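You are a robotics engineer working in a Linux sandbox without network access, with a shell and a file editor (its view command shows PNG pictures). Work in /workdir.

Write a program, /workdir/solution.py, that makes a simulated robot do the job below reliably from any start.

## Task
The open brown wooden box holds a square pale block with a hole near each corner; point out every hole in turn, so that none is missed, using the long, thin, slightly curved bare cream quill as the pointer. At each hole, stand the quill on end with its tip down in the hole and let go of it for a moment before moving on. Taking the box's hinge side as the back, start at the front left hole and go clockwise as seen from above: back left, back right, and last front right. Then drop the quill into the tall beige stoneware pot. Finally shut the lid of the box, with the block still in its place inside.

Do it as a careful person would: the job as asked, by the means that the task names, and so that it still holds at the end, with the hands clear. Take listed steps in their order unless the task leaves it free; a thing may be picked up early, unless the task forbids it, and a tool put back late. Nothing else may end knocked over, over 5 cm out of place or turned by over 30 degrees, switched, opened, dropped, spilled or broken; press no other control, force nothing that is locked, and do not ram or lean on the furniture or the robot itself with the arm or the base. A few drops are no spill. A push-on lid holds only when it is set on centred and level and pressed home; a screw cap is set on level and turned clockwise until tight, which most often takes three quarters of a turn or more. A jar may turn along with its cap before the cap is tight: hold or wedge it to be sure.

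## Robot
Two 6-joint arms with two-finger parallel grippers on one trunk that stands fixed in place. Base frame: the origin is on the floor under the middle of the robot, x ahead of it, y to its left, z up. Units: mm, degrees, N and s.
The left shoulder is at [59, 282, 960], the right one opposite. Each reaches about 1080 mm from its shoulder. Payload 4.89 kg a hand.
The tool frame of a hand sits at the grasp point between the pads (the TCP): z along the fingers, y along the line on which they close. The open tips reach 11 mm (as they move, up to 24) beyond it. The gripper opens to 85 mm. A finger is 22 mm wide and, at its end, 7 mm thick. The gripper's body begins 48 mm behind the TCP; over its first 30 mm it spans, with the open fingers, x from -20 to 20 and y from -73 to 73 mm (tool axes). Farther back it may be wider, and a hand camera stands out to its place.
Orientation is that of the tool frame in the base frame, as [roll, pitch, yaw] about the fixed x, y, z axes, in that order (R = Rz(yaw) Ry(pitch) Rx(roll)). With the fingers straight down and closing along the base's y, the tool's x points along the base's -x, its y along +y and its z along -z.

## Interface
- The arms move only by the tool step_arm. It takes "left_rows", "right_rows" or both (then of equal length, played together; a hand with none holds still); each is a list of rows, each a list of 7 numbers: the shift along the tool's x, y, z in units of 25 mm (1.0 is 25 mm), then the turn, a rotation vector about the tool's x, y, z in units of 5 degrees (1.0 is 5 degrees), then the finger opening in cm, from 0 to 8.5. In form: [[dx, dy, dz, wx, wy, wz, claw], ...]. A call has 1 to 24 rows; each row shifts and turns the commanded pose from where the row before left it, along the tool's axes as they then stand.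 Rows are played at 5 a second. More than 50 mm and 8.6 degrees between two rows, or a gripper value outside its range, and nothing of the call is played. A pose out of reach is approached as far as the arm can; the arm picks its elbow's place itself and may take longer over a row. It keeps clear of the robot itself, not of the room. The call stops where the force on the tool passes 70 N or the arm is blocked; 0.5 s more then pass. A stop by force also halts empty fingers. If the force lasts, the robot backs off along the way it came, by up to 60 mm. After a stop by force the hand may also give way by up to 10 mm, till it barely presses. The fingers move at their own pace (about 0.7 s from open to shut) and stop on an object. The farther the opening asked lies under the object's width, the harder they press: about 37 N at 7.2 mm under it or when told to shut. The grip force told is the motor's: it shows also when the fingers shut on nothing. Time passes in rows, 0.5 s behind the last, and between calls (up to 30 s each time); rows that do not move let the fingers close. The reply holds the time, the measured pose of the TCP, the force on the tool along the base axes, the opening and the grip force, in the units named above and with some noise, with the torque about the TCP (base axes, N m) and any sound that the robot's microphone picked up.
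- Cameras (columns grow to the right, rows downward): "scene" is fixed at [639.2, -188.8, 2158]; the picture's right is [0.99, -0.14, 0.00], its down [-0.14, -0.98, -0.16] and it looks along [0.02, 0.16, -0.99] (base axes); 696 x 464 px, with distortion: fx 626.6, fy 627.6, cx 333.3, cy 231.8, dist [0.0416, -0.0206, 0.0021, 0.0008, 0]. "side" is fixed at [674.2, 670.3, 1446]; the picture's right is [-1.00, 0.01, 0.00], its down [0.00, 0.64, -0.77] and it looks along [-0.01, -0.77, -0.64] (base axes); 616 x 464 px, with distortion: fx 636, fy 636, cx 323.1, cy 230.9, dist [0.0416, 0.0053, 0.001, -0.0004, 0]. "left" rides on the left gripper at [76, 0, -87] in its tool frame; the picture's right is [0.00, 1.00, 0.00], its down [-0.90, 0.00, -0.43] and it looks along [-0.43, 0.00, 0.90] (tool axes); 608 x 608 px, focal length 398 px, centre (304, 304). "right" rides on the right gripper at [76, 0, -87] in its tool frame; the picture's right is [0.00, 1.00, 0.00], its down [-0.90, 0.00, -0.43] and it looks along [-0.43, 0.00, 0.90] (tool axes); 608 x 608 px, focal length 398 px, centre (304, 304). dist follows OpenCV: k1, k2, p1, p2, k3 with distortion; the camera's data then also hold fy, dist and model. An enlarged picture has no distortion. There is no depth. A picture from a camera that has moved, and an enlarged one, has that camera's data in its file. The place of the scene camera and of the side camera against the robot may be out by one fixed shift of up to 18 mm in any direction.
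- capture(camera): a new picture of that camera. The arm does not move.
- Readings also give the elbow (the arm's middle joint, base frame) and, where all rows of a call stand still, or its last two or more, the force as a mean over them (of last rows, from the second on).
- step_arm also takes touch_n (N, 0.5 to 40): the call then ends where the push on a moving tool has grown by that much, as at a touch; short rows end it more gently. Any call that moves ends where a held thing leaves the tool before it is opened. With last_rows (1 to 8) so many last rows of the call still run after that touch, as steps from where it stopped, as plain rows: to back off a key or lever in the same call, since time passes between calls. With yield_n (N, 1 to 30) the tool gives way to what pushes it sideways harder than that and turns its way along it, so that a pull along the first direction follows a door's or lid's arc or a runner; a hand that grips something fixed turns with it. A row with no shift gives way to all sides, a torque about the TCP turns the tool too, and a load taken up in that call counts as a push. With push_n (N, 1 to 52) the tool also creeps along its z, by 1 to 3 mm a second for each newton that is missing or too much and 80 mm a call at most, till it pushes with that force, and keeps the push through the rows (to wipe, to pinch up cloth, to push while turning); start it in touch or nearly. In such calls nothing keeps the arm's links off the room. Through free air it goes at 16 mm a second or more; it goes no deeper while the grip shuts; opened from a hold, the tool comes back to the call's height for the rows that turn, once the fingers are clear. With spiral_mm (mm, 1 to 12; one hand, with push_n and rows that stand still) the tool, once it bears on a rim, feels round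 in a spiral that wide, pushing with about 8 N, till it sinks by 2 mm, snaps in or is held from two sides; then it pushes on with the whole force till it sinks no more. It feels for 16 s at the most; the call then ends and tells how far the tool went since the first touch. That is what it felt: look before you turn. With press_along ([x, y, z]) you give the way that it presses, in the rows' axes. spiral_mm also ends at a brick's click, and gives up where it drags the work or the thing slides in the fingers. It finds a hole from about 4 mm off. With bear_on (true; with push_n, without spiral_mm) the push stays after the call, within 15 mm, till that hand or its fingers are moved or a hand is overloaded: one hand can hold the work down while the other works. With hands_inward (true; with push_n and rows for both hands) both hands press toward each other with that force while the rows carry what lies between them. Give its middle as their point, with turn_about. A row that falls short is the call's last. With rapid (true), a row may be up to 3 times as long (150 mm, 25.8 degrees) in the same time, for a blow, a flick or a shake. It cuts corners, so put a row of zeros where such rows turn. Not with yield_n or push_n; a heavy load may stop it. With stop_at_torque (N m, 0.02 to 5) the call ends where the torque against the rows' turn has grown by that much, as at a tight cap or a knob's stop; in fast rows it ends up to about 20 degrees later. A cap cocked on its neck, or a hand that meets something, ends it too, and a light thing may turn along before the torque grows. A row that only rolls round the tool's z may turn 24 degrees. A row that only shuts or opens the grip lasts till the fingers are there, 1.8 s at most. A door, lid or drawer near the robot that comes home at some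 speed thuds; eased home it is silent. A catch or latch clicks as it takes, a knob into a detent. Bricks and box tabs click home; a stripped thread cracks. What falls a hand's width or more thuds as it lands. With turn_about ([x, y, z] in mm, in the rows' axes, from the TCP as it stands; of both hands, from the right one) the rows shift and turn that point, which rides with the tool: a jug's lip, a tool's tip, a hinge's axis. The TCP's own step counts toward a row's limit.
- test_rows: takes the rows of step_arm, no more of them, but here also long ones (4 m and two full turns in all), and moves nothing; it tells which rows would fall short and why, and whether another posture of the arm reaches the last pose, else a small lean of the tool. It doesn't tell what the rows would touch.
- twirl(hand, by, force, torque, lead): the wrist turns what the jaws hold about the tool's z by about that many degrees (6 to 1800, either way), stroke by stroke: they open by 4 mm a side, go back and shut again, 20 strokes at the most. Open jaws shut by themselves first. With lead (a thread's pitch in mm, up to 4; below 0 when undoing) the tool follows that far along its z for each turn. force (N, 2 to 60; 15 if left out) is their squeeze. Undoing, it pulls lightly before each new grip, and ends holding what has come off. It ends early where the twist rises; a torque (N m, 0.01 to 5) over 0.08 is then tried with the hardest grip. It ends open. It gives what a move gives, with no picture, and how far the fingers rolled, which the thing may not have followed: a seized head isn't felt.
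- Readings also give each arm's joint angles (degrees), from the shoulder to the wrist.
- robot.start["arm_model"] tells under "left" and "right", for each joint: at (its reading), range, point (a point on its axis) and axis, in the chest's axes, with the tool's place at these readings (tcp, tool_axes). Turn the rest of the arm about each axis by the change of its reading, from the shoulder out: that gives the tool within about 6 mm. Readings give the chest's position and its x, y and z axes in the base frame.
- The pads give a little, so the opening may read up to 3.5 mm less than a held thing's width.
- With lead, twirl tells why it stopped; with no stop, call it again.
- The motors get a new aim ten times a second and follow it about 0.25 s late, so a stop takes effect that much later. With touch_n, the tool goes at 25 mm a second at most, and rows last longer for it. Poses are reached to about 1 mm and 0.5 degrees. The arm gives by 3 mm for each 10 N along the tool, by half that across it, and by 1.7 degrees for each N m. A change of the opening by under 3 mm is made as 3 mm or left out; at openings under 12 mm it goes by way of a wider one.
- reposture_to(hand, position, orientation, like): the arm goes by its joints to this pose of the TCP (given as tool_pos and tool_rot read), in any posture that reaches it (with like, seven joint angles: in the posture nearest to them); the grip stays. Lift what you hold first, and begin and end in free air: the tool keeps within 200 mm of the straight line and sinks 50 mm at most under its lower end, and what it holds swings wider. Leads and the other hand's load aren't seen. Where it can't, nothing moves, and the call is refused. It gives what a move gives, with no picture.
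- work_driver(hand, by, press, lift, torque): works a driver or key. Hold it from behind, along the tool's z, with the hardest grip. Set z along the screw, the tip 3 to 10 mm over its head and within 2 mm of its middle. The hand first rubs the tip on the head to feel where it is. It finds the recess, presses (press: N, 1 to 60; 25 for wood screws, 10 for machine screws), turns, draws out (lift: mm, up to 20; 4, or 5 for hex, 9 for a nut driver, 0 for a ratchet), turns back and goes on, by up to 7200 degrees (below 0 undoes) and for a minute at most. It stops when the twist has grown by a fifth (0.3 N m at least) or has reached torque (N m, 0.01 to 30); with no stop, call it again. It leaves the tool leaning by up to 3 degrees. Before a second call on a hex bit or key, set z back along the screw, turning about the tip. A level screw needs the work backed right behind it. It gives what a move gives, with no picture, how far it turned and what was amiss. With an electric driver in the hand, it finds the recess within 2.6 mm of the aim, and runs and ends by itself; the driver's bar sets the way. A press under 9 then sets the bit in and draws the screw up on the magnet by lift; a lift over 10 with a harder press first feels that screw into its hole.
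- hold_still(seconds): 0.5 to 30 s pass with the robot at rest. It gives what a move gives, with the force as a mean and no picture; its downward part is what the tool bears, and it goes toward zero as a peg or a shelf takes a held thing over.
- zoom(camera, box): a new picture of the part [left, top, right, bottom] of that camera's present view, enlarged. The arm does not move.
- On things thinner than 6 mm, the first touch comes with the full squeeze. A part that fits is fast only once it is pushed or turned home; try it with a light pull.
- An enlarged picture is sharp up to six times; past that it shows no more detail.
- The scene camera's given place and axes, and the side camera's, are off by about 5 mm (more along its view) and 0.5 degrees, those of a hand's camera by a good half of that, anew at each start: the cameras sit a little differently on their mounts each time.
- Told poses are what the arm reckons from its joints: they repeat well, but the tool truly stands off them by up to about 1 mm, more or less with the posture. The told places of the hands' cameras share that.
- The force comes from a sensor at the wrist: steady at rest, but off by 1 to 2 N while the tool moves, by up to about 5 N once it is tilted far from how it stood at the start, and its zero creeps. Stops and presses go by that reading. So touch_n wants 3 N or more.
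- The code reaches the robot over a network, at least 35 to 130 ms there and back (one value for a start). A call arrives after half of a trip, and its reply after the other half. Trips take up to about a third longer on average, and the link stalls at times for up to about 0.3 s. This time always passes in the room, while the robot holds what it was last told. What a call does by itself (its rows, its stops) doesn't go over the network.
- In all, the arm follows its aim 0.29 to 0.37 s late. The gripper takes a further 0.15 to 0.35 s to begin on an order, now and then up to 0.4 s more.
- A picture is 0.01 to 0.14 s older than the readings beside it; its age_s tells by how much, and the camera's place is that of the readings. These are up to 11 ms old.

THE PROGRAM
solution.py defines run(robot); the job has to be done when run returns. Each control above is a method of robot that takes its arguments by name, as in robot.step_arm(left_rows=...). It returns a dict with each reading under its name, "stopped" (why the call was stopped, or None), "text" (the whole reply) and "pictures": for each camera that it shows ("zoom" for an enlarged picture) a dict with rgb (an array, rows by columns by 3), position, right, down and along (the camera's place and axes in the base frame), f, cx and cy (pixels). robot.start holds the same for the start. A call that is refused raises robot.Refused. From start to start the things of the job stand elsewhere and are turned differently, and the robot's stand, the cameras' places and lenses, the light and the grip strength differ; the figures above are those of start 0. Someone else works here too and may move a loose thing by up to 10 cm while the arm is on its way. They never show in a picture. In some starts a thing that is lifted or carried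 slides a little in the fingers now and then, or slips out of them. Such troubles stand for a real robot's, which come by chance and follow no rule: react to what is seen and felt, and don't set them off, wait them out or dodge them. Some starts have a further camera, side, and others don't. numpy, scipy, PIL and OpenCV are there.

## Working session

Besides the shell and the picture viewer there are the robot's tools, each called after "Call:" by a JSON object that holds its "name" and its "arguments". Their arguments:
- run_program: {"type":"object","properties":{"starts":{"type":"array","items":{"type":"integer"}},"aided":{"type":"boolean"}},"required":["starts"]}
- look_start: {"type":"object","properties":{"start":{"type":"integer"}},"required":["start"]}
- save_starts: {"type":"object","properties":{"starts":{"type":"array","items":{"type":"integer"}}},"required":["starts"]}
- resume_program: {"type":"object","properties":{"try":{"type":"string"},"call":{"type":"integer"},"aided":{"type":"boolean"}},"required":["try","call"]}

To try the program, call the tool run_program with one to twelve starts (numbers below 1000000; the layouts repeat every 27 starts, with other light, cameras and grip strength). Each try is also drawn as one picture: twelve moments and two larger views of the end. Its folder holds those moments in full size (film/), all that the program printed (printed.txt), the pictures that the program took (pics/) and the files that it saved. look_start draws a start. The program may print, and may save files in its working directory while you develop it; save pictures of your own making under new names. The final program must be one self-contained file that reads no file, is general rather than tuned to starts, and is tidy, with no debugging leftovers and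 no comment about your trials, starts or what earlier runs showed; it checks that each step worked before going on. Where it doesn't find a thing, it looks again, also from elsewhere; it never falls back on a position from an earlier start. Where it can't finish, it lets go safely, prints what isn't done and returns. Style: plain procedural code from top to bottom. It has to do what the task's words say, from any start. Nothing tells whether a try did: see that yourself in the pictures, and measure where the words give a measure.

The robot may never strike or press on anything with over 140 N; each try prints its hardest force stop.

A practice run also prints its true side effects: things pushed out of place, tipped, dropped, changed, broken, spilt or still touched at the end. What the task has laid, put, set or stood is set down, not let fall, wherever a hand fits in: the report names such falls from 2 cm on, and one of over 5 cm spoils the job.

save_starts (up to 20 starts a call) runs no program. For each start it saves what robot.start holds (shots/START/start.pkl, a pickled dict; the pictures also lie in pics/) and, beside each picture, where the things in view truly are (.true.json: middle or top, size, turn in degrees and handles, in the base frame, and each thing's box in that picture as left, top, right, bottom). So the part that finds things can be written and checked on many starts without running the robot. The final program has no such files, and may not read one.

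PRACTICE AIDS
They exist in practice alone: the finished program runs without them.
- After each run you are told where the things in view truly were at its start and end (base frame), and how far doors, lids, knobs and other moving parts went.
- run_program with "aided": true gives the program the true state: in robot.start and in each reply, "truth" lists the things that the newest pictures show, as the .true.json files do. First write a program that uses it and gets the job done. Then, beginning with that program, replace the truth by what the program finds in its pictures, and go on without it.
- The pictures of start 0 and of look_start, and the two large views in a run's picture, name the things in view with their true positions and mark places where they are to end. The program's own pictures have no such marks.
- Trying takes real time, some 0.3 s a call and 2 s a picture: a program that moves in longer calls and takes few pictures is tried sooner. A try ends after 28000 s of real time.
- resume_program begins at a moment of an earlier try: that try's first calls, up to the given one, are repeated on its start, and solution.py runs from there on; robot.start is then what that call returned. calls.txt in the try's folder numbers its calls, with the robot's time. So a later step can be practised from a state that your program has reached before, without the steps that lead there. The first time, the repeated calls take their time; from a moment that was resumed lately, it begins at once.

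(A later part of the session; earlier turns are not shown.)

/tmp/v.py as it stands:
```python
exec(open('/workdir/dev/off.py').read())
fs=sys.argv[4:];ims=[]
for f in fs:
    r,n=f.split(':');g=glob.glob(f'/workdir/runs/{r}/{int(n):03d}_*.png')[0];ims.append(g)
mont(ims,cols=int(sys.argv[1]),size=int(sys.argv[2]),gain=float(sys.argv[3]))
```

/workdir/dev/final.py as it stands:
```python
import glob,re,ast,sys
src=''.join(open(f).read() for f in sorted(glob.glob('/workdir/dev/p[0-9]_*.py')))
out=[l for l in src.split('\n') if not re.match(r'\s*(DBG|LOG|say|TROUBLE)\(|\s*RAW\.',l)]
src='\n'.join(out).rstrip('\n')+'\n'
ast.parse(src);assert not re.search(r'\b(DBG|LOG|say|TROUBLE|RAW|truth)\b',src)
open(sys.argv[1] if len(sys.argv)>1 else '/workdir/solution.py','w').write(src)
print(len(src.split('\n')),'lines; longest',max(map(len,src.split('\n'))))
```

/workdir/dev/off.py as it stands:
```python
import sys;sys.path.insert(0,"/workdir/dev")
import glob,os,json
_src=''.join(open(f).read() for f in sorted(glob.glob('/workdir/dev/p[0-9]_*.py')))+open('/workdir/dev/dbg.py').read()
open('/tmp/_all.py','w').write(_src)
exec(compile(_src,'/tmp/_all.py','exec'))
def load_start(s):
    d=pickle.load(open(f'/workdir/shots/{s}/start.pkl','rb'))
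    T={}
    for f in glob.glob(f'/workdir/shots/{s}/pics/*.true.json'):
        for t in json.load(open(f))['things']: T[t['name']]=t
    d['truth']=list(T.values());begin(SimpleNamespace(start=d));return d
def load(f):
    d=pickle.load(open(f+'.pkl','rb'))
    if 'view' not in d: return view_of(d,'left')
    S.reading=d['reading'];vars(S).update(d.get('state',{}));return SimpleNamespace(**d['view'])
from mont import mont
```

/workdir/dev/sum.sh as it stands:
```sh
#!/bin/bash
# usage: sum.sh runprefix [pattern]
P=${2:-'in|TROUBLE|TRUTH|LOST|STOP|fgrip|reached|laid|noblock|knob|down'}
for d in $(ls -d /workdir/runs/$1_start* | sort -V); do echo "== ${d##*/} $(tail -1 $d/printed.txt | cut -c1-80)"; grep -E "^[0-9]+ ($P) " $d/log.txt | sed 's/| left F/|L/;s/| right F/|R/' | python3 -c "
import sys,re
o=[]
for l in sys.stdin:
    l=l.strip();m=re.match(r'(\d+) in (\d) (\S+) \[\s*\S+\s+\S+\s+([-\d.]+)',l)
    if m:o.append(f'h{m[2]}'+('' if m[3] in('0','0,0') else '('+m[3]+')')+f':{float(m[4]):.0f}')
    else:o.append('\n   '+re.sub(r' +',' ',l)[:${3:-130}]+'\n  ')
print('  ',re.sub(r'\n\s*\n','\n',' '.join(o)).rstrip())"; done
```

Call:
{"name": "run_program", "arguments": {"starts": [1095,1111,1112,1113,1114,1115,1116,1117,2018,2020,2022,2024], "aided": true}}

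```text
start 1095: the program ran to its end; ended at 417 s after 200 calls; force stops 0; side effects: none; picture: runs/029_start1095/film.png
truly, at the start (base frame, mm): curved long quill middle [712.0, 139.0, 762.0], turned 29.0 degrees; first jig hole top [811.0, 169.0, 771.0], turned -90.0 degrees; third jig hole top [849.0, 169.0, 771.0], turned -90.0 degrees; fourth jig hole top [849.0, 131.0, 771.0], turned -90.0 degrees; second jig hole top [811.0, 131.0, 771.0], turned -90.0 degrees; stoneware feather pot middle [785.0, -69.0, 822.0], turned -116.0 degrees; chair box lid middle [882.0, 150.0, 882.0], turned to 92.1 degrees (shut 0.0, open 105.0)
truly, at the end (base frame, mm): curved long quill middle [768.0, -65.0, 823.0], turned 168.0 degrees; first jig hole top [806.0, 169.0, 771.0], turned -91.0 degrees; third jig hole top [844.0, 169.0, 771.0], turned -91.0 degrees; fourth jig hole top [843.0, 131.0, 771.0], turned -91.0 degrees; second jig hole top [805.0, 131.0, 771.0], turned -91.0 degrees; stoneware feather pot middle [785.0, -69.0, 822.0], turned -116.0 degrees; chair box lid middle [822.0, 149.0, 835.0], turned to -0.0 degrees (shut 0.0, open 105.0)
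truly, parts that move: chair box lid turns from 0 (shut) to 105 (open) degrees: 92.1 at the start, -0 to 93.1 on the way, -0 at the end
Done.

start 1111: the program ran to its end; ended at 433 s after 210 calls; force stops 0; side effects: none; picture: runs/029_start1111/film.png
truly, at the start (base frame, mm): curved long quill middle [839.0, -55.0, 762.0], turned 37.0 degrees; first jig hole top [811.0, 219.0, 771.0], turned -90.0 degrees; third jig hole top [849.0, 219.0, 771.0], turned -90.0 degrees; fourth jig hole top [849.0, 181.0, 771.0], turned -90.0 degrees; second jig hole top [811.0, 181.0, 771.0], turned -90.0 degrees; stoneware feather pot middle [695.0, -189.0, 822.0], turned -68.0 degrees; chair box lid middle [882.0, 200.0, 882.0], turned to 92.1 degrees (shut 0.0, open 105.0); wooden chair box middle [830.0, 200.0, 795.0], turned -90.0 degrees
truly, at the end (base frame, mm): curved long quill middle [683.0, -178.0, 823.0], turned 130.0 degrees; first jig hole top [809.0, 217.0, 771.0], turned -91.0 degrees; third jig hole top [847.0, 217.0, 771.0], turned -91.0 degrees; fourth jig hole top [846.0, 179.0, 771.0], turned -91.0 degrees; second jig hole top [808.0, 179.0, 771.0], turned -91.0 degrees; stoneware feather pot middle [695.0, -189.0, 822.0], turned -68.0 degrees; chair box lid middle [823.0, 198.0, 835.0], turned to -0.0 degrees (shut 0.0, open 105.0)
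truly, parts that move: chair box lid turns from 0 (shut) to 105 (open) degrees: 92.1 at the start, -0 to 93 on the way, -0 at the end
Done.

start 1112: the program ran to its end; ended at 351 s after 177 calls; force stops 0; side effects: none; picture: runs/029_start1112/film.png
truly, at the start (base frame, mm): curved long quill middle [682.0, 106.0, 762.0], turned 26.0 degrees; first jig hole top [761.0, 269.0, 771.0], turned -90.0 degrees; third jig hole top [799.0, 269.0, 771.0], turned -90.0 degrees; fourth jig hole top [799.0, 231.0, 771.0], turned -90.0 degrees; second jig hole top [761.0, 231.0, 771.0], turned -90.0 degrees; stoneware feather pot middle [775.0, -81.0, 822.0], turned -115.0 degrees; chair box lid middle [832.0, 250.0, 882.0], turned to 92.1 degrees (shut 0.0, open 105.0)
truly, at the end (base frame, mm): curved long quill middle [759.0, -86.0, 823.0], turned -164.0 degrees; first jig hole top [755.0, 272.0, 771.0], turned -90.0 degrees; third jig hole top [793.0, 272.0, 771.0], turned -90.0 degrees; fourth jig hole top [793.0, 234.0, 771.0], turned -90.0 degrees; second jig hole top [755.0, 234.0, 771.0], turned -90.0 degrees; stoneware feather pot middle [775.0, -81.0, 822.0], turned -115.0 degrees; chair box lid middle [772.0, 250.0, 835.0], turned to -0.0 degrees (shut 0.0, open 105.0)
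truly, parts that move: chair box lid turns from 0 (shut) to 105 (open) degrees: 92.1 at the start, -0 to 93 on the way, -0 at the end
Done.

start 1113: the program ran to its end; ended at 389 s after 193 calls; force stops 0; side effects: none; picture: runs/029_start1113/film.png
truly, at the start (base frame, mm): curved long quill middle [723.0, -129.0, 762.0], turned -98.0 degrees; first jig hole top [861.0, 219.0, 771.0], turned -90.0 degrees; third jig hole top [899.0, 219.0, 771.0], turned -90.0 degrees; fourth jig hole top [899.0, 181.0, 771.0], turned -90.0 degrees; second jig hole top [861.0, 181.0, 771.0], turned -90.0 degrees; stoneware feather pot middle [917.0, -386.0, 822.0], turned -125.0 degrees; chair box lid middle [932.0, 200.0, 882.0], turned to 92.1 degrees (shut 0.0, open 105.0)
truly, at the end (base frame, mm): curved long quill middle [914.0, -372.0, 823.0], turned 109.0 degrees; first jig hole top [857.0, 222.0, 771.0], turned -91.0 degrees; third jig hole top [895.0, 222.0, 771.0], turned -91.0 degrees; fourth jig hole top [894.0, 184.0, 771.0], turned -91.0 degrees; second jig hole top [856.0, 184.0, 771.0], turned -91.0 degrees; stoneware feather pot middle [917.0, -386.0, 822.0], turned -125.0 degrees; chair box lid middle [874.0, 201.0, 835.0], turned to -0.0 degrees (shut 0.0, open 105.0)
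truly, parts that move: chair box lid turns from 0 (shut) to 105 (open) degrees: 92.1 at the start, -0 to 93.1 on the way, -0 at the end
Done.

start 1114: the program ran to its end; ended at 384 s after 186 calls; force stops 0; side effects: none; picture: runs/029_start1114/film.png
truly, at the start (base frame, mm): curved long quill middle [702.0, -178.0, 762.0], turned -136.0 degrees; first jig hole top [811.0, 219.0, 771.0], turned -90.0 degrees; third jig hole top [849.0, 219.0, 771.0], turned -90.0 degrees; fourth jig hole top [849.0, 181.0, 771.0], turned -90.0 degrees; second jig hole top [811.0, 181.0, 771.0], turned -90.0 degrees; stoneware feather pot middle [749.0, -331.0, 822.0], turned -178.0 degrees; chair box lid middle [882.0, 200.0, 882.0], turned to 92.1 degrees (shut 0.0, open 105.0)
truly, at the end (base frame, mm): curved long quill middle [735.0, -325.0, 822.0], turned 147.0 degrees; first jig hole top [805.0, 220.0, 771.0], turned -90.0 degrees; third jig hole top [843.0, 220.0, 771.0], turned -90.0 degrees; fourth jig hole top [842.0, 182.0, 771.0], turned -90.0 degrees; second jig hole top [804.0, 182.0, 771.0], turned -90.0 degrees; stoneware feather pot middle [749.0, -331.0, 822.0], turned -178.0 degrees; chair box lid middle [822.0, 199.0, 835.0], turned to -0.0 degrees (shut 0.0, open 105.0)
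truly, parts that move: chair box lid turns from 0 (shut) to 105 (open) degrees: 92.1 at the start, -0 to 93 on the way, -0 at the end
Done.

start 1115: the program ran to its end; ended at 467 s after 235 calls; force stops 0; side effects: none; picture: runs/029_start1115/film.png
truly, at the start (base frame, mm): curved long quill middle [890.0, -144.0, 762.0], turned 78.0 degrees; first jig hole top [811.0, 269.0, 771.0], turned -90.0 degrees; third jig hole top [849.0, 269.0, 771.0], turned -90.0 degrees; fourth jig hole top [849.0, 231.0, 771.0], turned -90.0 degrees; second jig hole top [811.0, 231.0, 771.0], turned -90.0 degrees; stoneware feather pot middle [864.0, -334.0, 822.0], turned -122.0 degrees; chair box lid middle [882.0, 250.0, 882.0], turned to 92.1 degrees (shut 0.0, open 105.0)
truly, at the end (base frame, mm): curved long quill middle [855.0, -348.0, 823.0], turned -127.0 degrees; first jig hole top [805.0, 271.0, 771.0], turned -89.0 degrees; third jig hole top [843.0, 272.0, 771.0], turned -89.0 degrees; fourth jig hole top [844.0, 234.0, 771.0], turned -89.0 degrees; second jig hole top [806.0, 233.0, 771.0], turned -89.0 degrees; stoneware feather pot middle [864.0, -334.0, 822.0], turned -122.0 degrees; chair box lid middle [823.0, 250.0, 835.0], turned to -0.0 degrees (shut 0.0, open 105.0)
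truly, parts that move: chair box lid turns from 0 (shut) to 105 (open) degrees: 92.1 at the start, 0 to 93 on the way, -0 at the end
Done.

start 1116: the program ran to its end; ended at 419 s after 202 calls; force stops 0; side effects: none; picture: runs/029_start1116/film.png
truly, at the start (base frame, mm): curved long quill middle [744.0, -121.0, 762.0], turned -159.0 degrees; first jig hole top [761.0, 219.0, 771.0], turned -90.0 degrees; third jig hole top [799.0, 219.0, 771.0], turned -90.0 degrees; fourth jig hole top [799.0, 181.0, 771.0], turned -90.0 degrees; second jig hole top [761.0, 181.0, 771.0], turned -90.0 degrees; stoneware feather pot middle [663.0, -214.0, 822.0], turned 79.0 degrees; chair box lid middle [832.0, 200.0, 882.0], turned to 92.1 degrees (shut 0.0, open 105.0)
truly, at the end (base frame, mm): curved long quill middle [652.0, -202.0, 823.0], turned 125.0 degrees; first jig hole top [759.0, 218.0, 771.0], turned -89.0 degrees; third jig hole top [797.0, 219.0, 771.0], turned -89.0 degrees; fourth jig hole top [797.0, 181.0, 771.0], turned -89.0 degrees; second jig hole top [759.0, 180.0, 771.0], turned -89.0 degrees; stoneware feather pot middle [663.0, -214.0, 822.0], turned 78.0 degrees; chair box lid middle [773.0, 198.0, 835.0], turned to -0.0 degrees (shut 0.0, open 105.0)
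truly, parts that move: chair box lid turns from 0 (shut) to 105 (open) degrees: 92.1 at the start, -0 to 93 on the way, -0 at the end
Done.

start 1117: the program ran to its end; ended at 369 s after 173 calls; force stops 0; side effects: none; picture: runs/029_start1117/film.png
truly, at the start (base frame, mm): curved long quill middle [732.0, -13.0, 762.0], turned 121.0 degrees; first jig hole top [811.0, 169.0, 771.0], turned -90.0 degrees; third jig hole top [849.0, 169.0, 771.0], turned -90.0 degrees; fourth jig hole top [849.0, 131.0, 771.0], turned -90.0 degrees; second jig hole top [811.0, 131.0, 771.0], turned -90.0 degrees; stoneware feather pot middle [793.0, -282.0, 822.0], turned 132.0 degrees; chair box lid middle [882.0, 150.0, 882.0], turned to 92.1 degrees (shut 0.0, open 105.0); wooden chair box middle [830.0, 150.0, 795.0], turned -90.0 degrees; four-hole leg jig middle [830.0, 150.0, 774.0], turned -90.0 degrees
truly, at the end (base frame, mm): curved long quill middle [780.0, -271.0, 823.0], turned 125.0 degrees; first jig hole top [807.0, 167.0, 771.0], turned -90.0 degrees; third jig hole top [845.0, 167.0, 771.0], turned -90.0 degrees; fourth jig hole top [845.0, 129.0, 771.0], turned -90.0 degrees; second jig hole top [807.0, 129.0, 771.0], turned -90.0 degrees; stoneware feather pot middle [793.0, -282.0, 822.0], turned 132.0 degrees; chair box lid middle [822.0, 148.0, 835.0], turned to -0.0 degrees (shut 0.0, open 105.0)
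truly, parts that move: chair box lid turns from 0 (shut) to 105 (open) degrees: 92.1 at the start, -0 to 92.9 on the way, -0 at the end
Done.

start 2018: the program ran to its end; ended at 395 s after 186 calls; force stops 0; side effects: none; picture: runs/029_start2018/film.png
truly, at the start (base frame, mm): curved long quill middle [760.0, -193.0, 762.0], turned 79.0 degrees; first jig hole top [811.0, 219.0, 771.0], turned -90.0 degrees; third jig hole top [849.0, 219.0, 771.0], turned -90.0 degrees; fourth jig hole top [849.0, 181.0, 771.0], turned -90.0 degrees; second jig hole top [811.0, 181.0, 771.0], turned -90.0 degrees; stoneware feather pot middle [821.0, -373.0, 822.0], turned 41.0 degrees; chair box lid middle [882.0, 200.0, 882.0], turned to 92.1 degrees (shut 0.0, open 105.0)
truly, at the end (base frame, mm): curved long quill middle [808.0, -383.0, 823.0], turned -151.0 degrees; first jig hole top [806.0, 220.0, 771.0], turned -90.0 degrees; third jig hole top [844.0, 220.0, 771.0], turned -90.0 degrees; fourth jig hole top [844.0, 182.0, 771.0], turned -90.0 degrees; second jig hole top [806.0, 182.0, 771.0], turned -90.0 degrees; stoneware feather pot middle [821.0, -373.0, 822.0], turned 41.0 degrees; chair box lid middle [822.0, 200.0, 835.0], turned to -0.0 degrees (shut 0.0, open 105.0)
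truly, parts that move: chair box lid turns from 0 (shut) to 105 (open) degrees: 92.1 at the start, -0 to 93 on the way, -0 at the end
Done.

start 2020: the program ran to its end; ended at 383 s after 198 calls; force stops 0; side effects: none; picture: runs/029_start2020/film.png
truly, at the start (base frame, mm): curved long quill middle [798.0, -100.0, 762.0], turned 160.0 degrees; first jig hole top [811.0, 169.0, 771.0], turned -90.0 degrees; third jig hole top [849.0, 169.0, 771.0], turned -90.0 degrees; fourth jig hole top [849.0, 131.0, 771.0], turned -90.0 degrees; second jig hole top [811.0, 131.0, 771.0], turned -90.0 degrees; stoneware feather pot middle [766.0, -12.0, 822.0], turned -108.0 degrees; chair box lid middle [882.0, 150.0, 882.0], turned to 92.1 degrees (shut 0.0, open 105.0)
truly, at the end (base frame, mm): curved long quill middle [766.0, -28.0, 823.0], turned -89.0 degrees; first jig hole top [805.0, 169.0, 771.0], turned -92.0 degrees; third jig hole top [843.0, 168.0, 771.0], turned -92.0 degrees; fourth jig hole top [842.0, 130.0, 771.0], turned -92.0 degrees; second jig hole top [804.0, 131.0, 771.0], turned -92.0 degrees; stoneware feather pot middle [766.0, -12.0, 822.0], turned -108.0 degrees; chair box lid middle [823.0, 149.0, 835.0], turned to -0.0 degrees (shut 0.0, open 105.0)
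truly, parts that move: chair box lid turns from 0 (shut) to 105 (open) degrees: 92.1 at the start, -0 to 93.1 on the way, -0 at the end
Done.

start 2022: the program ran to its end; ended at 384 s after 183 calls; force stops 0; side effects: none; picture: runs/029_start2022/film.png
truly, at the start (base frame, mm): curved long quill middle [701.0, 72.0, 762.0], turned 54.0 degrees; first jig hole top [811.0, 219.0, 771.0], turned -90.0 degrees; third jig hole top [849.0, 219.0, 771.0], turned -90.0 degrees; fourth jig hole top [849.0, 181.0, 771.0], turned -90.0 degrees; second jig hole top [811.0, 181.0, 771.0], turned -90.0 degrees; stoneware feather pot middle [809.0, -336.0, 822.0], turned -151.0 degrees; chair box lid middle [882.0, 200.0, 882.0], turned to 92.1 degrees (shut 0.0, open 105.0)
truly, at the end (base frame, mm): curved long quill middle [795.0, -328.0, 823.0], turned 139.0 degrees; first jig hole top [806.0, 223.0, 771.0], turned -91.0 degrees; third jig hole top [844.0, 222.0, 771.0], turned -91.0 degrees; fourth jig hole top [844.0, 184.0, 771.0], turned -91.0 degrees; second jig hole top [806.0, 185.0, 771.0], turned -91.0 degrees; stoneware feather pot middle [809.0, -336.0, 822.0], turned -151.0 degrees; chair box lid middle [824.0, 199.0, 835.0], turned to -0.0 degrees (shut 0.0, open 105.0)
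truly, parts that move: chair box lid turns from 0 (shut) to 105 (open) degrees: 92.1 at the start, -0 to 93 on the way, -0 at the end; vice jaw slides from 0 (shut) to 12 (open) mm: 0 at the start, 0 to 0 on the way, 0 at the end
Done.

start 2024: the program ran to its end; ended at 505 s after 237 calls; force stops 0; side effects: none; picture: runs/029_start2024/film.png
truly, at the start (base frame, mm): curved long quill middle [831.0, -66.0, 762.0], turned -121.0 degrees; first jig hole top [811.0, 269.0, 771.0], turned -90.0 degrees; third jig hole top [849.0, 269.0, 771.0], turned -90.0 degrees; fourth jig hole top [849.0, 231.0, 771.0], turned -90.0 degrees; second jig hole top [811.0, 231.0, 771.0], turned -90.0 degrees; stoneware feather pot middle [698.0, 42.0, 822.0], turned -125.0 degrees; chair box lid middle [882.0, 250.0, 882.0], turned to 92.1 degrees (shut 0.0, open 105.0); wooden chair box middle [830.0, 250.0, 795.0], turned -90.0 degrees
truly, at the end (base frame, mm): curved long quill middle [708.0, 33.0, 822.0], turned -47.0 degrees; first jig hole top [805.0, 272.0, 771.0], turned -89.0 degrees; third jig hole top [843.0, 272.0, 771.0], turned -89.0 degrees; fourth jig hole top [844.0, 234.0, 771.0], turned -89.0 degrees; second jig hole top [806.0, 234.0, 771.0], turned -89.0 degrees; stoneware feather pot middle [697.0, 43.0, 822.0], turned -121.0 degrees; chair box lid middle [823.0, 251.0, 835.0], turned to -0.0 degrees (shut 0.0, open 105.0)
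truly, parts that move: chair box lid turns from 0 (shut) to 105 (open) degrees: 92.1 at the start, -0 to 93.1 on the way, -0 at the end
Trouble: the quill doesn't stand in the hole
Done.
```

```bash
cd /workdir; dev/sum.sh 029 'in|TROUBLE|TRUTH|LOST|fgrip|reached|laid|noblock' 150 | grep -v '^ *$'; grep -A14 -B4 "TROUBLE" runs/029_start2024/log.txt | cut -c1-200
```

```text
== 029_start1095 Done.
   136 laid [-0.08 -0.49 0.5 ] [771.51 289.13 762.16] |L [-0.4, -0.1, 1.2] w 4.4 19.7
   h0:-12 h1:-12 h2:13 h2(0,9.5):-0 h2:-12 h3:-12
== 029_start1111 Done.
   151 laid [-0.12 0.01 0.69] [809.33 -55.83 762.19] |R [0.6, 0.1, 1.0] w 4.3 19.6
   h0:-11 h1:-13 h2:-13 h3:-12
== 029_start1112 Done.
   h0:-12 h1:0 h1(0,-1.5):-12 h2:-12 h3:-12
== 029_start1113 Done.
   h0:2 h0(0,-1.5):-12 h1:-12 h2:-12 h3:-12
== 029_start1114 Done.
   h0:-12 h1:-12 h2:-12 h3:-12
== 029_start1115 Done.
   163 laid [ 0.57 -0.47 -0.2 ] [ 850.33 -143.71 762.05] |R [0.3, 0.2, 1.0] w 4.4 28.6
   h0:-11 h1:-12 h2:-12 h3:-12
== 029_start1116 Done.
   146 laid [ 0.19 -0.06 0.64] [ 743.88 -119.98 761.88] |L [0.1, -0.2, 0.9] w 4.3 31.6
   h0:-12 h1:-12 h2:-12 h3:-13
== 029_start1117 Done.
   h0:-12 h1:-12 h2:-12 h3:-11
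== 029_start2018 Done.
   h0:-12 h1:-12 h2:-12 h3:-12
== 029_start2020 Done.
   h0:1 h0(0,-1.5):-0 h0(0,1.5):0 h0(-1.5,0):-12 h1:-12 h2:-11 h3:-12
== 029_start2022 Done.
   h0:-11 h1:-12 h2:-13 h3:-11
== 029_start2024 Done.
   h0:-12 h1:-11 
   189 TROUBLE point_out the quill doesn't stand in the hole
   189 TRUTH ([806.0, 263.0, 819.0], -174.0, 139)
   224 fgrip 8.97 left [-51.38 18.61 79.25] [-0.23 -0.65 -0.72] [-0.84 -0.24 0.49]
   238 reached [ 0. -1.88 -2.8 ] |L [3.6, 1.2, 1.1] w 14.4 0.1
   254 laid [-0.04 0.36 -0.24] [806.23 384.68 770.26] |L [0.5, -1.0, 0.9] w 3.6 31.0
   h1:-12 h2:-13 h3:-12
169 pinched | right F [-1.2, -1.4, -2.3] w 3.6 31.7
175 grasp 030 031 moved [ 0.54  1.16 -0.78] pinch [ 3.41 -0.07 13.64] [(84.5, 84.5), (77.0, 79.0)]
182 in 1 0,0 [ -0.15   0.94 -11.29] | right F [0.2, -1.7, -1.7] w 3.6 31.1
189 stand 032 033 [  3.24  -0.05 -12.  ] [0.01 0.01 1.  ] [(4.5, 102.5, []), (32.5, 107.0, [])]
189 TROUBLE point_out the quill doesn't stand in the hole
189 trouble 034
189 trouble 035
189 trouble 036
189 TRUTH ([806.0, 263.0, 819.0], -174.0, 139)
224 search 037 038 039 040
224 fallen [806.48 262.59 819.64] [-0.75 -0.12  0.65] [(114.5, 116.0, 106.0, [120.0]), (112.0, 116.0, 100.0, [120.0]), (108.0, 116.0, 102.5, [120.0]), (96.5, 115.5, 87.0, [])] -2.39 20.81
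224 fallen [876.22 250.37 829.25] [ 0.01 -1.   -0.04] [(78.0, 112.0, 60.5, []), (86.5, 86.5, 79.5, []), (6.5, 19.0, 4.0, []), (115.5, 116.0, 96.5, [0.0])] 0.66 65.19
224 fallen [874.31 245.21 834.57] [-0.03 -1.    0.08] [(87.0, 116.0, 84.5, [120.0, 0.0]), (114.5, 115.5, 109.5, []), (98.5, 116.0, 0.0, [0.0]), (116.0, 116.0, 97.5, [0.0])] 0.92 71.02
224 fallen [881.14 254.31 814.63] [ 0.11  0.94 -0.33] [(17.5, 26.0, 1.5, []), (84.5, 85.0, 83.0, []), (6.5, 22.0, 5.0, []), (111.0, 113.0, 85.5, [])] 1.24 33.61
224 fallen [876.19 252.9  829.6 ] [ 0.01  1.   -0.06] [(87.5, 109.0, 49.5, []), (105.5, 105.5, 81.5, []), (43.5, 49.5, 20.5, []), (115.0, 115.5, 103.5, [120.0])] 0.55 66.91
224 fallen [800.34 277.   829.32] [-0.2   0.15  0.97] [(31.5, 107.0, 0.0, []), (52.5, 106.5, 18.5, []), (69.0, 107.0, 15.0, []), (61.5, 106.5, 8.5, [])] -8.28 11.48
224 fallen [858.84 268.36 830.87] [ 0.1  -0.03  0.99] [(6.5, 107.0, 2.0, []), (24.5, 107.0, 8.5, []), (52.5, 107.0, 16.0, []), (26.5, 106.5, 12.5, [])] -7.99 11.19
224 fallen [851.13 224.33 830.41] [ 0.03 -0.17  0.99] [(19.5, 107.0, 9.0, []), (32.5, 107.0, 3.5, []), (37.0, 107.0, 22.5, []), (39.0, 107.0, 8.5, [])] -8.11 11.31
224 fallen [800.21 243.11 828.6 ] [-0.21  0.23  0.95] [(53.5, 106.5, 11.5, []), (57.0, 107.0, 4.0, []), (56.0, 106.5, 20.0, [])] -8.19 11.39
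```

```bash
cd /workdir; python3 /tmp/v.py 3 520 0.8 029_start2024:030 029_start2024:031 029_start2024:028 029_start2024:032 029_start2024:033 029_start2024:029; grep -n -E "^ *[0-9]+" runs/029_start2024/calls.txt | awk '$0~/t *=? *1(7[4-9]|8[0-9])/' | cut -c1-260 | head; head -3 runs/029_start2024/calls.txt | cut -c1-200
```

```text
1 4.8 s step_arm
2 4.8 s capture
3 4.9 s capture
```

View /tmp/m.png

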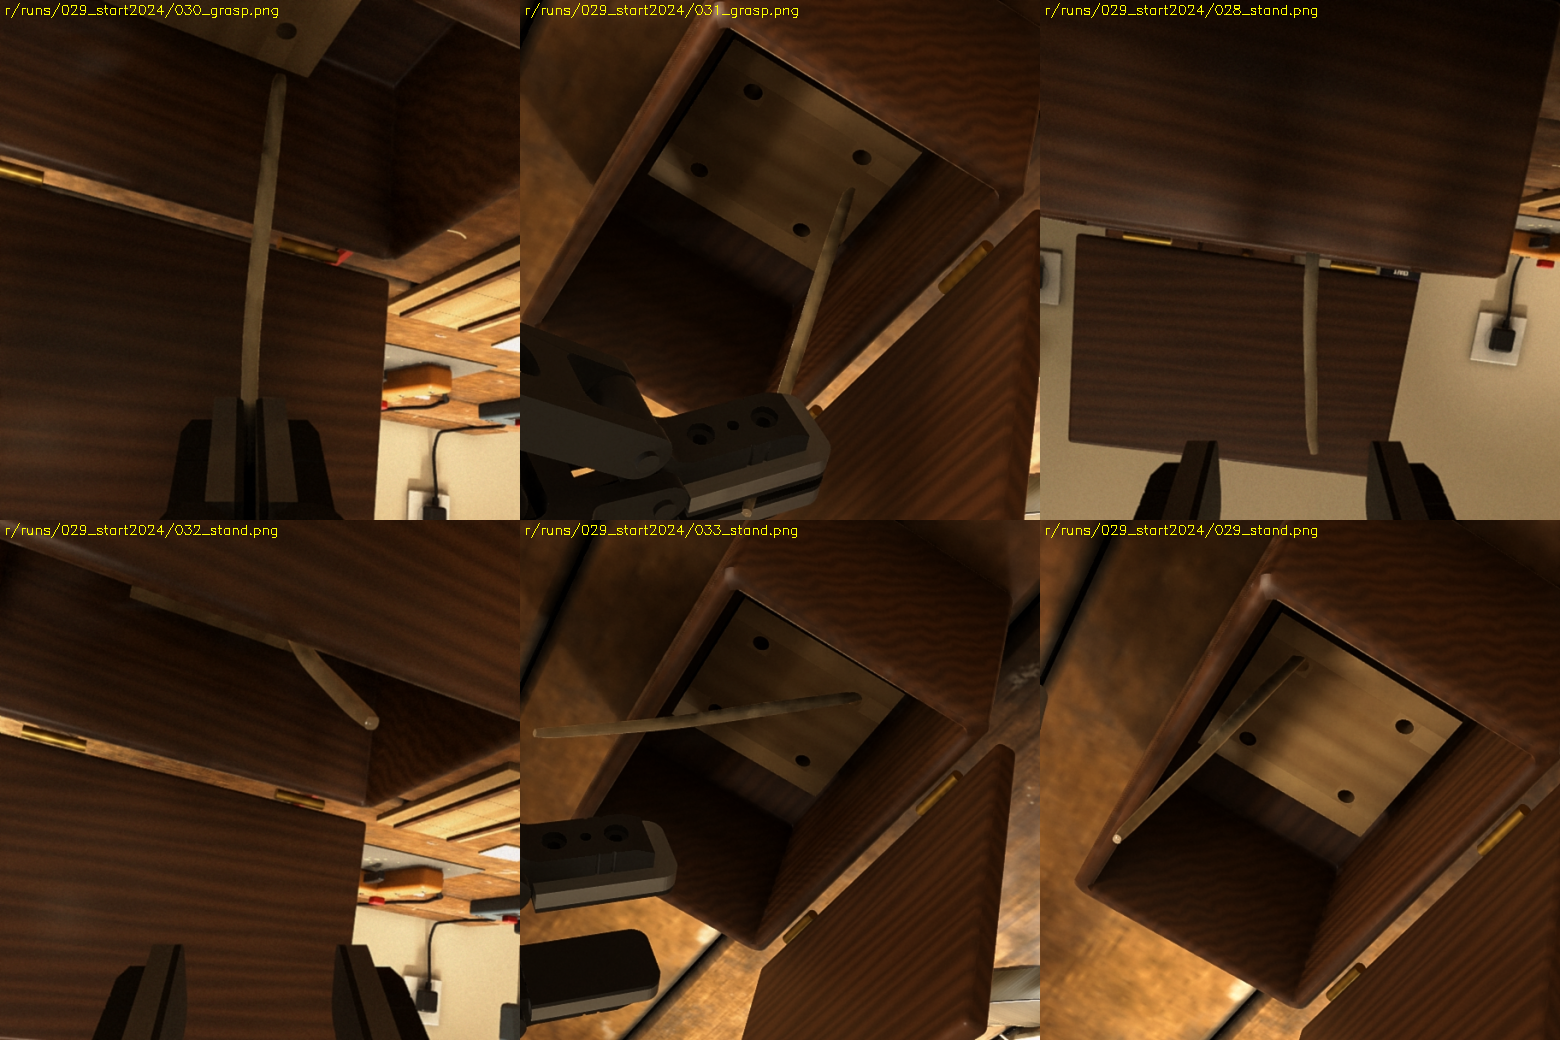

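```bash
cd /workdir; python3 - <<'E'
import json,glob
seen=set()
for f in sorted(glob.glob('shots/*/pics/*.true.json')):
    d=json.load(open(f))
    for t in d['things']:
        if t['name'] not in seen and any(k in t['name'] for k in('quill','hole','jig','pot')):
            seen.add(t['name']);print(t)
print([k for k in d if k!='things'])
E
ls dev; python3 /tmp/v.py 2 800 0.8 029_start2018:$(grep -m1 " ident .* 116.0 116.0" runs/029_start2018/log.txt | cut -d' ' -f3) 029_start1117:$(grep -m1 " lying " runs/029_start1117/log.txt | cut -d' ' -f3)
```

```text
{'name': 'curved long quill', 'centre': [716.0, 117.0, 762.0], 'size': [120.0, 8.0, 4.0], 'yaw': -86.0, 'tilt': 0, 'foot_top_z': [760.0, 764.0], 'box': [148, 347, 231, 352]}
{'name': 'first jig hole', 'top': [811.0, 169.0, 771.0], 'size': [6.0, 6.0], 'yaw': -90.0}
{'name': 'third jig hole', 'top': [849.0, 169.0, 771.0], 'size': [6.0, 6.0], 'yaw': -90.0}
{'name': 'fourth jig hole', 'top': [849.0, 131.0, 771.0], 'size': [6.0, 6.0], 'yaw': -90.0}
{'name': 'second jig hole', 'top': [811.0, 131.0, 771.0], 'size': [6.0, 6.0], 'yaw': -90.0}
{'name': 'stoneware feather pot', 'centre': [830.0, -304.0, 822.0], 'size': [84.0, 84.0, 125.0], 'yaw': -6.0, 'tilt': 0, 'foot_top_z': [760.0, 885.0]}
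{'name': 'four-hole leg jig', 'centre': [780.0, 150.0, 774.0], 'size': [64.0, 64.0, 17.0], 'yaw': -90.0, 'tilt': 0, 'foot_top_z': [766.0, 783.0], 'box': [212, 353, 263, 379]}
['time_s']
base.py
dbg.py
ed.py
final.py
g.sh
mk.sh
mont.py
off.py
p1_motion.py
p2_cam.py
p3_block.py
p4_quillsee.py
p5_pick.py
p6_holes.py
p7_end.py
r.sh
sum.sh
```

View /tmp/m.png

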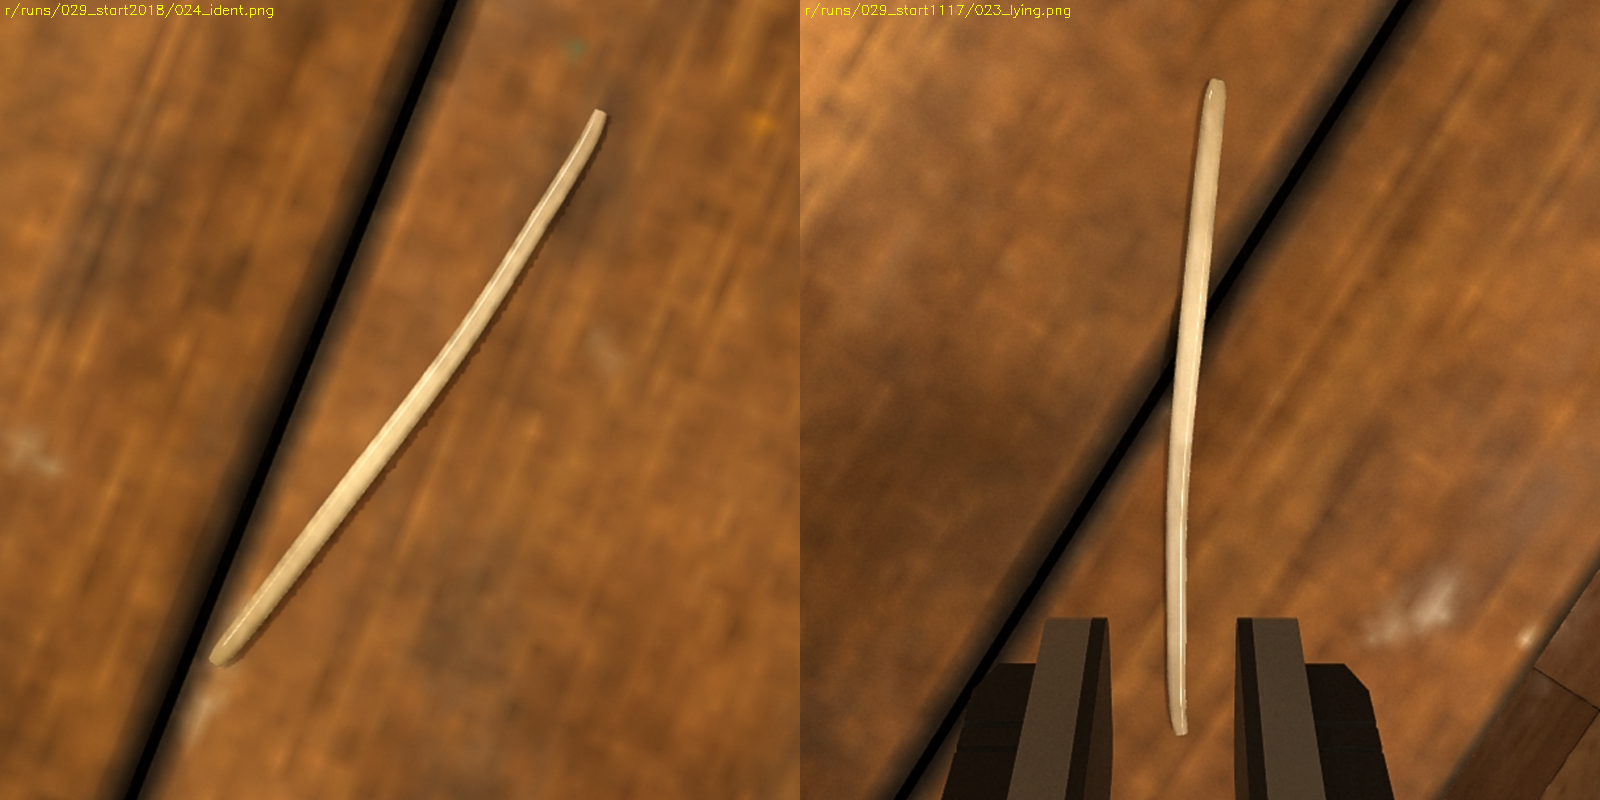

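```bash
cd /workdir; python3 dev/final.py; cat > /tmp/lint.py <<'E'
import ast,sys,builtins,re
src=open('/workdir/solution.py').read();t=ast.parse(src)
top=set()
for n in t.body:
    if isinstance(n,(ast.FunctionDef,ast.ClassDef)):top.add(n.name)
    elif isinstance(n,ast.Assign):top|={x.id for tt in n.targets for x in ast.walk(tt) if isinstance(x,ast.Name)}
    elif isinstance(n,(ast.Import,ast.ImportFrom)):top|={a.asname or a.name for a in n.names}
loads={x.id for x in ast.walk(t) if isinstance(x,ast.Name) and isinstance(x.ctx,ast.Load)}
print('unused top',top-loads)
for f in t.body:
    if isinstance(f,ast.FunctionDef):
        st={x.id for x in ast.walk(f) if isinstance(x,ast.Name) and isinstance(x.ctx,ast.Store)}|{x.arg for x in ast.walk(f) if isinstance(x,ast.arg)}|{x.name for x in ast.walk(f) if isinstance(x,ast.FunctionDef) and x is not f}|{x.name for x in ast.walk(f) if isinstance(x,ast.ExceptHandler) and x.name}
        ld={x.id for x in ast.walk(f) if isinstance(x,ast.Name) and isinstance(x.ctx,ast.Load)}
        if st-ld-{'_'}:print(f.name,'unused',st-ld-{'_'})
        if ld-st-top-set(dir(builtins)):print(f.name,'undefined',ld-st-top-set(dir(builtins)))
        if st&top:print(f.name,'shadows',st&top)
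A=[(x.attr,type(x.ctx)) for x in ast.walk(t) if isinstance(x,ast.Attribute) and isinstance(x.value,ast.Name) and x.value.id=='S']
print('S never read',{a for a,c in A if c is ast.Store}-{a for a,c in A if c is ast.Load},'never set',{a for a,c in A if c is ast.Load}-{a for a,c in A if c is ast.Store})
for i,l in enumerate(src.split('\n'),1):
    if len(l)>125:print(i,len(l),l.strip()[:150])
E
python3 /tmp/lint.py
```

```text
1705 lines; longest 136
unused top {'run'}
draw_out unused {'grasp'}
S never read set() never set set()
327 129 if abs(width - opening) < 1.5 and opening > 12 or abs(width - before) < 0.6 and S.reading[hand + "_grasp_force"] > 2:
743 127 S.sightings = [(view, (np.array(numbers) + quarters) % 4, pixels, weight) for view, numbers, pixels, weight in S.sightings]
787 126 pose = viewing_pose(hand, S.pot + [ahead, -S.arms[hand].sign * aside, height], S.pot + 20 * UP, 70, other_balls(hand))
842 130 rows, columns, reach = np.arange(len(stations))[:, None], np.arange(len(offsets)), np.round(radii / step).astype(int)[:, None]
855 131 edges = [(curve[:, None] + sign * reach + near)[rows[:, 0], np.abs(rise[rows, curve[:, None] + sign * reach + near]).argmax(1)]
883 129 marks += [(station, point, unit(np.cross(np.cross(axis, point - eye), point - eye)), 0.4) for station, point in ends.items()]
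884 131 return SimpleNamespace(marks=marks, ends=ends, seen=found.sum() / 2, open=on_quill.sum() / 2, stations=stations[found] - slide,
1025 136 if not resting or sum(t.seen > 45 for t in traces) < 3 or points[6, 0] > S.box[0][0] + CLUTTER or by_hinge(points, 22).mean() > 0.6:
1142 126 middle = S.block[0] if S.lost is None or norm((S.lost - S.block[0])[:2]) < 120 else np.array([*S.lost[:2], S.block[0][2]])
1297 127 for x, y, spin in sorted(choices, key=lambda c: np.hypot(c[0], c[1]) + 0.5 * abs(c[2]) + 2 * max(abs(off + c[0]) - 45, 0)):
1401 129 from_above = S.doubtful or not tip_in_box() or not all(is_free(hand, pose, S.opening[hand], (15, 1, 0, -99)) for pose in way)
1536 127 for hand, offset in itertools.product(sorted(HANDS, key=lambda hand: norm(pose_of(hand)[0] - S.pot)), ((-25, 0), (0, 25))):
```

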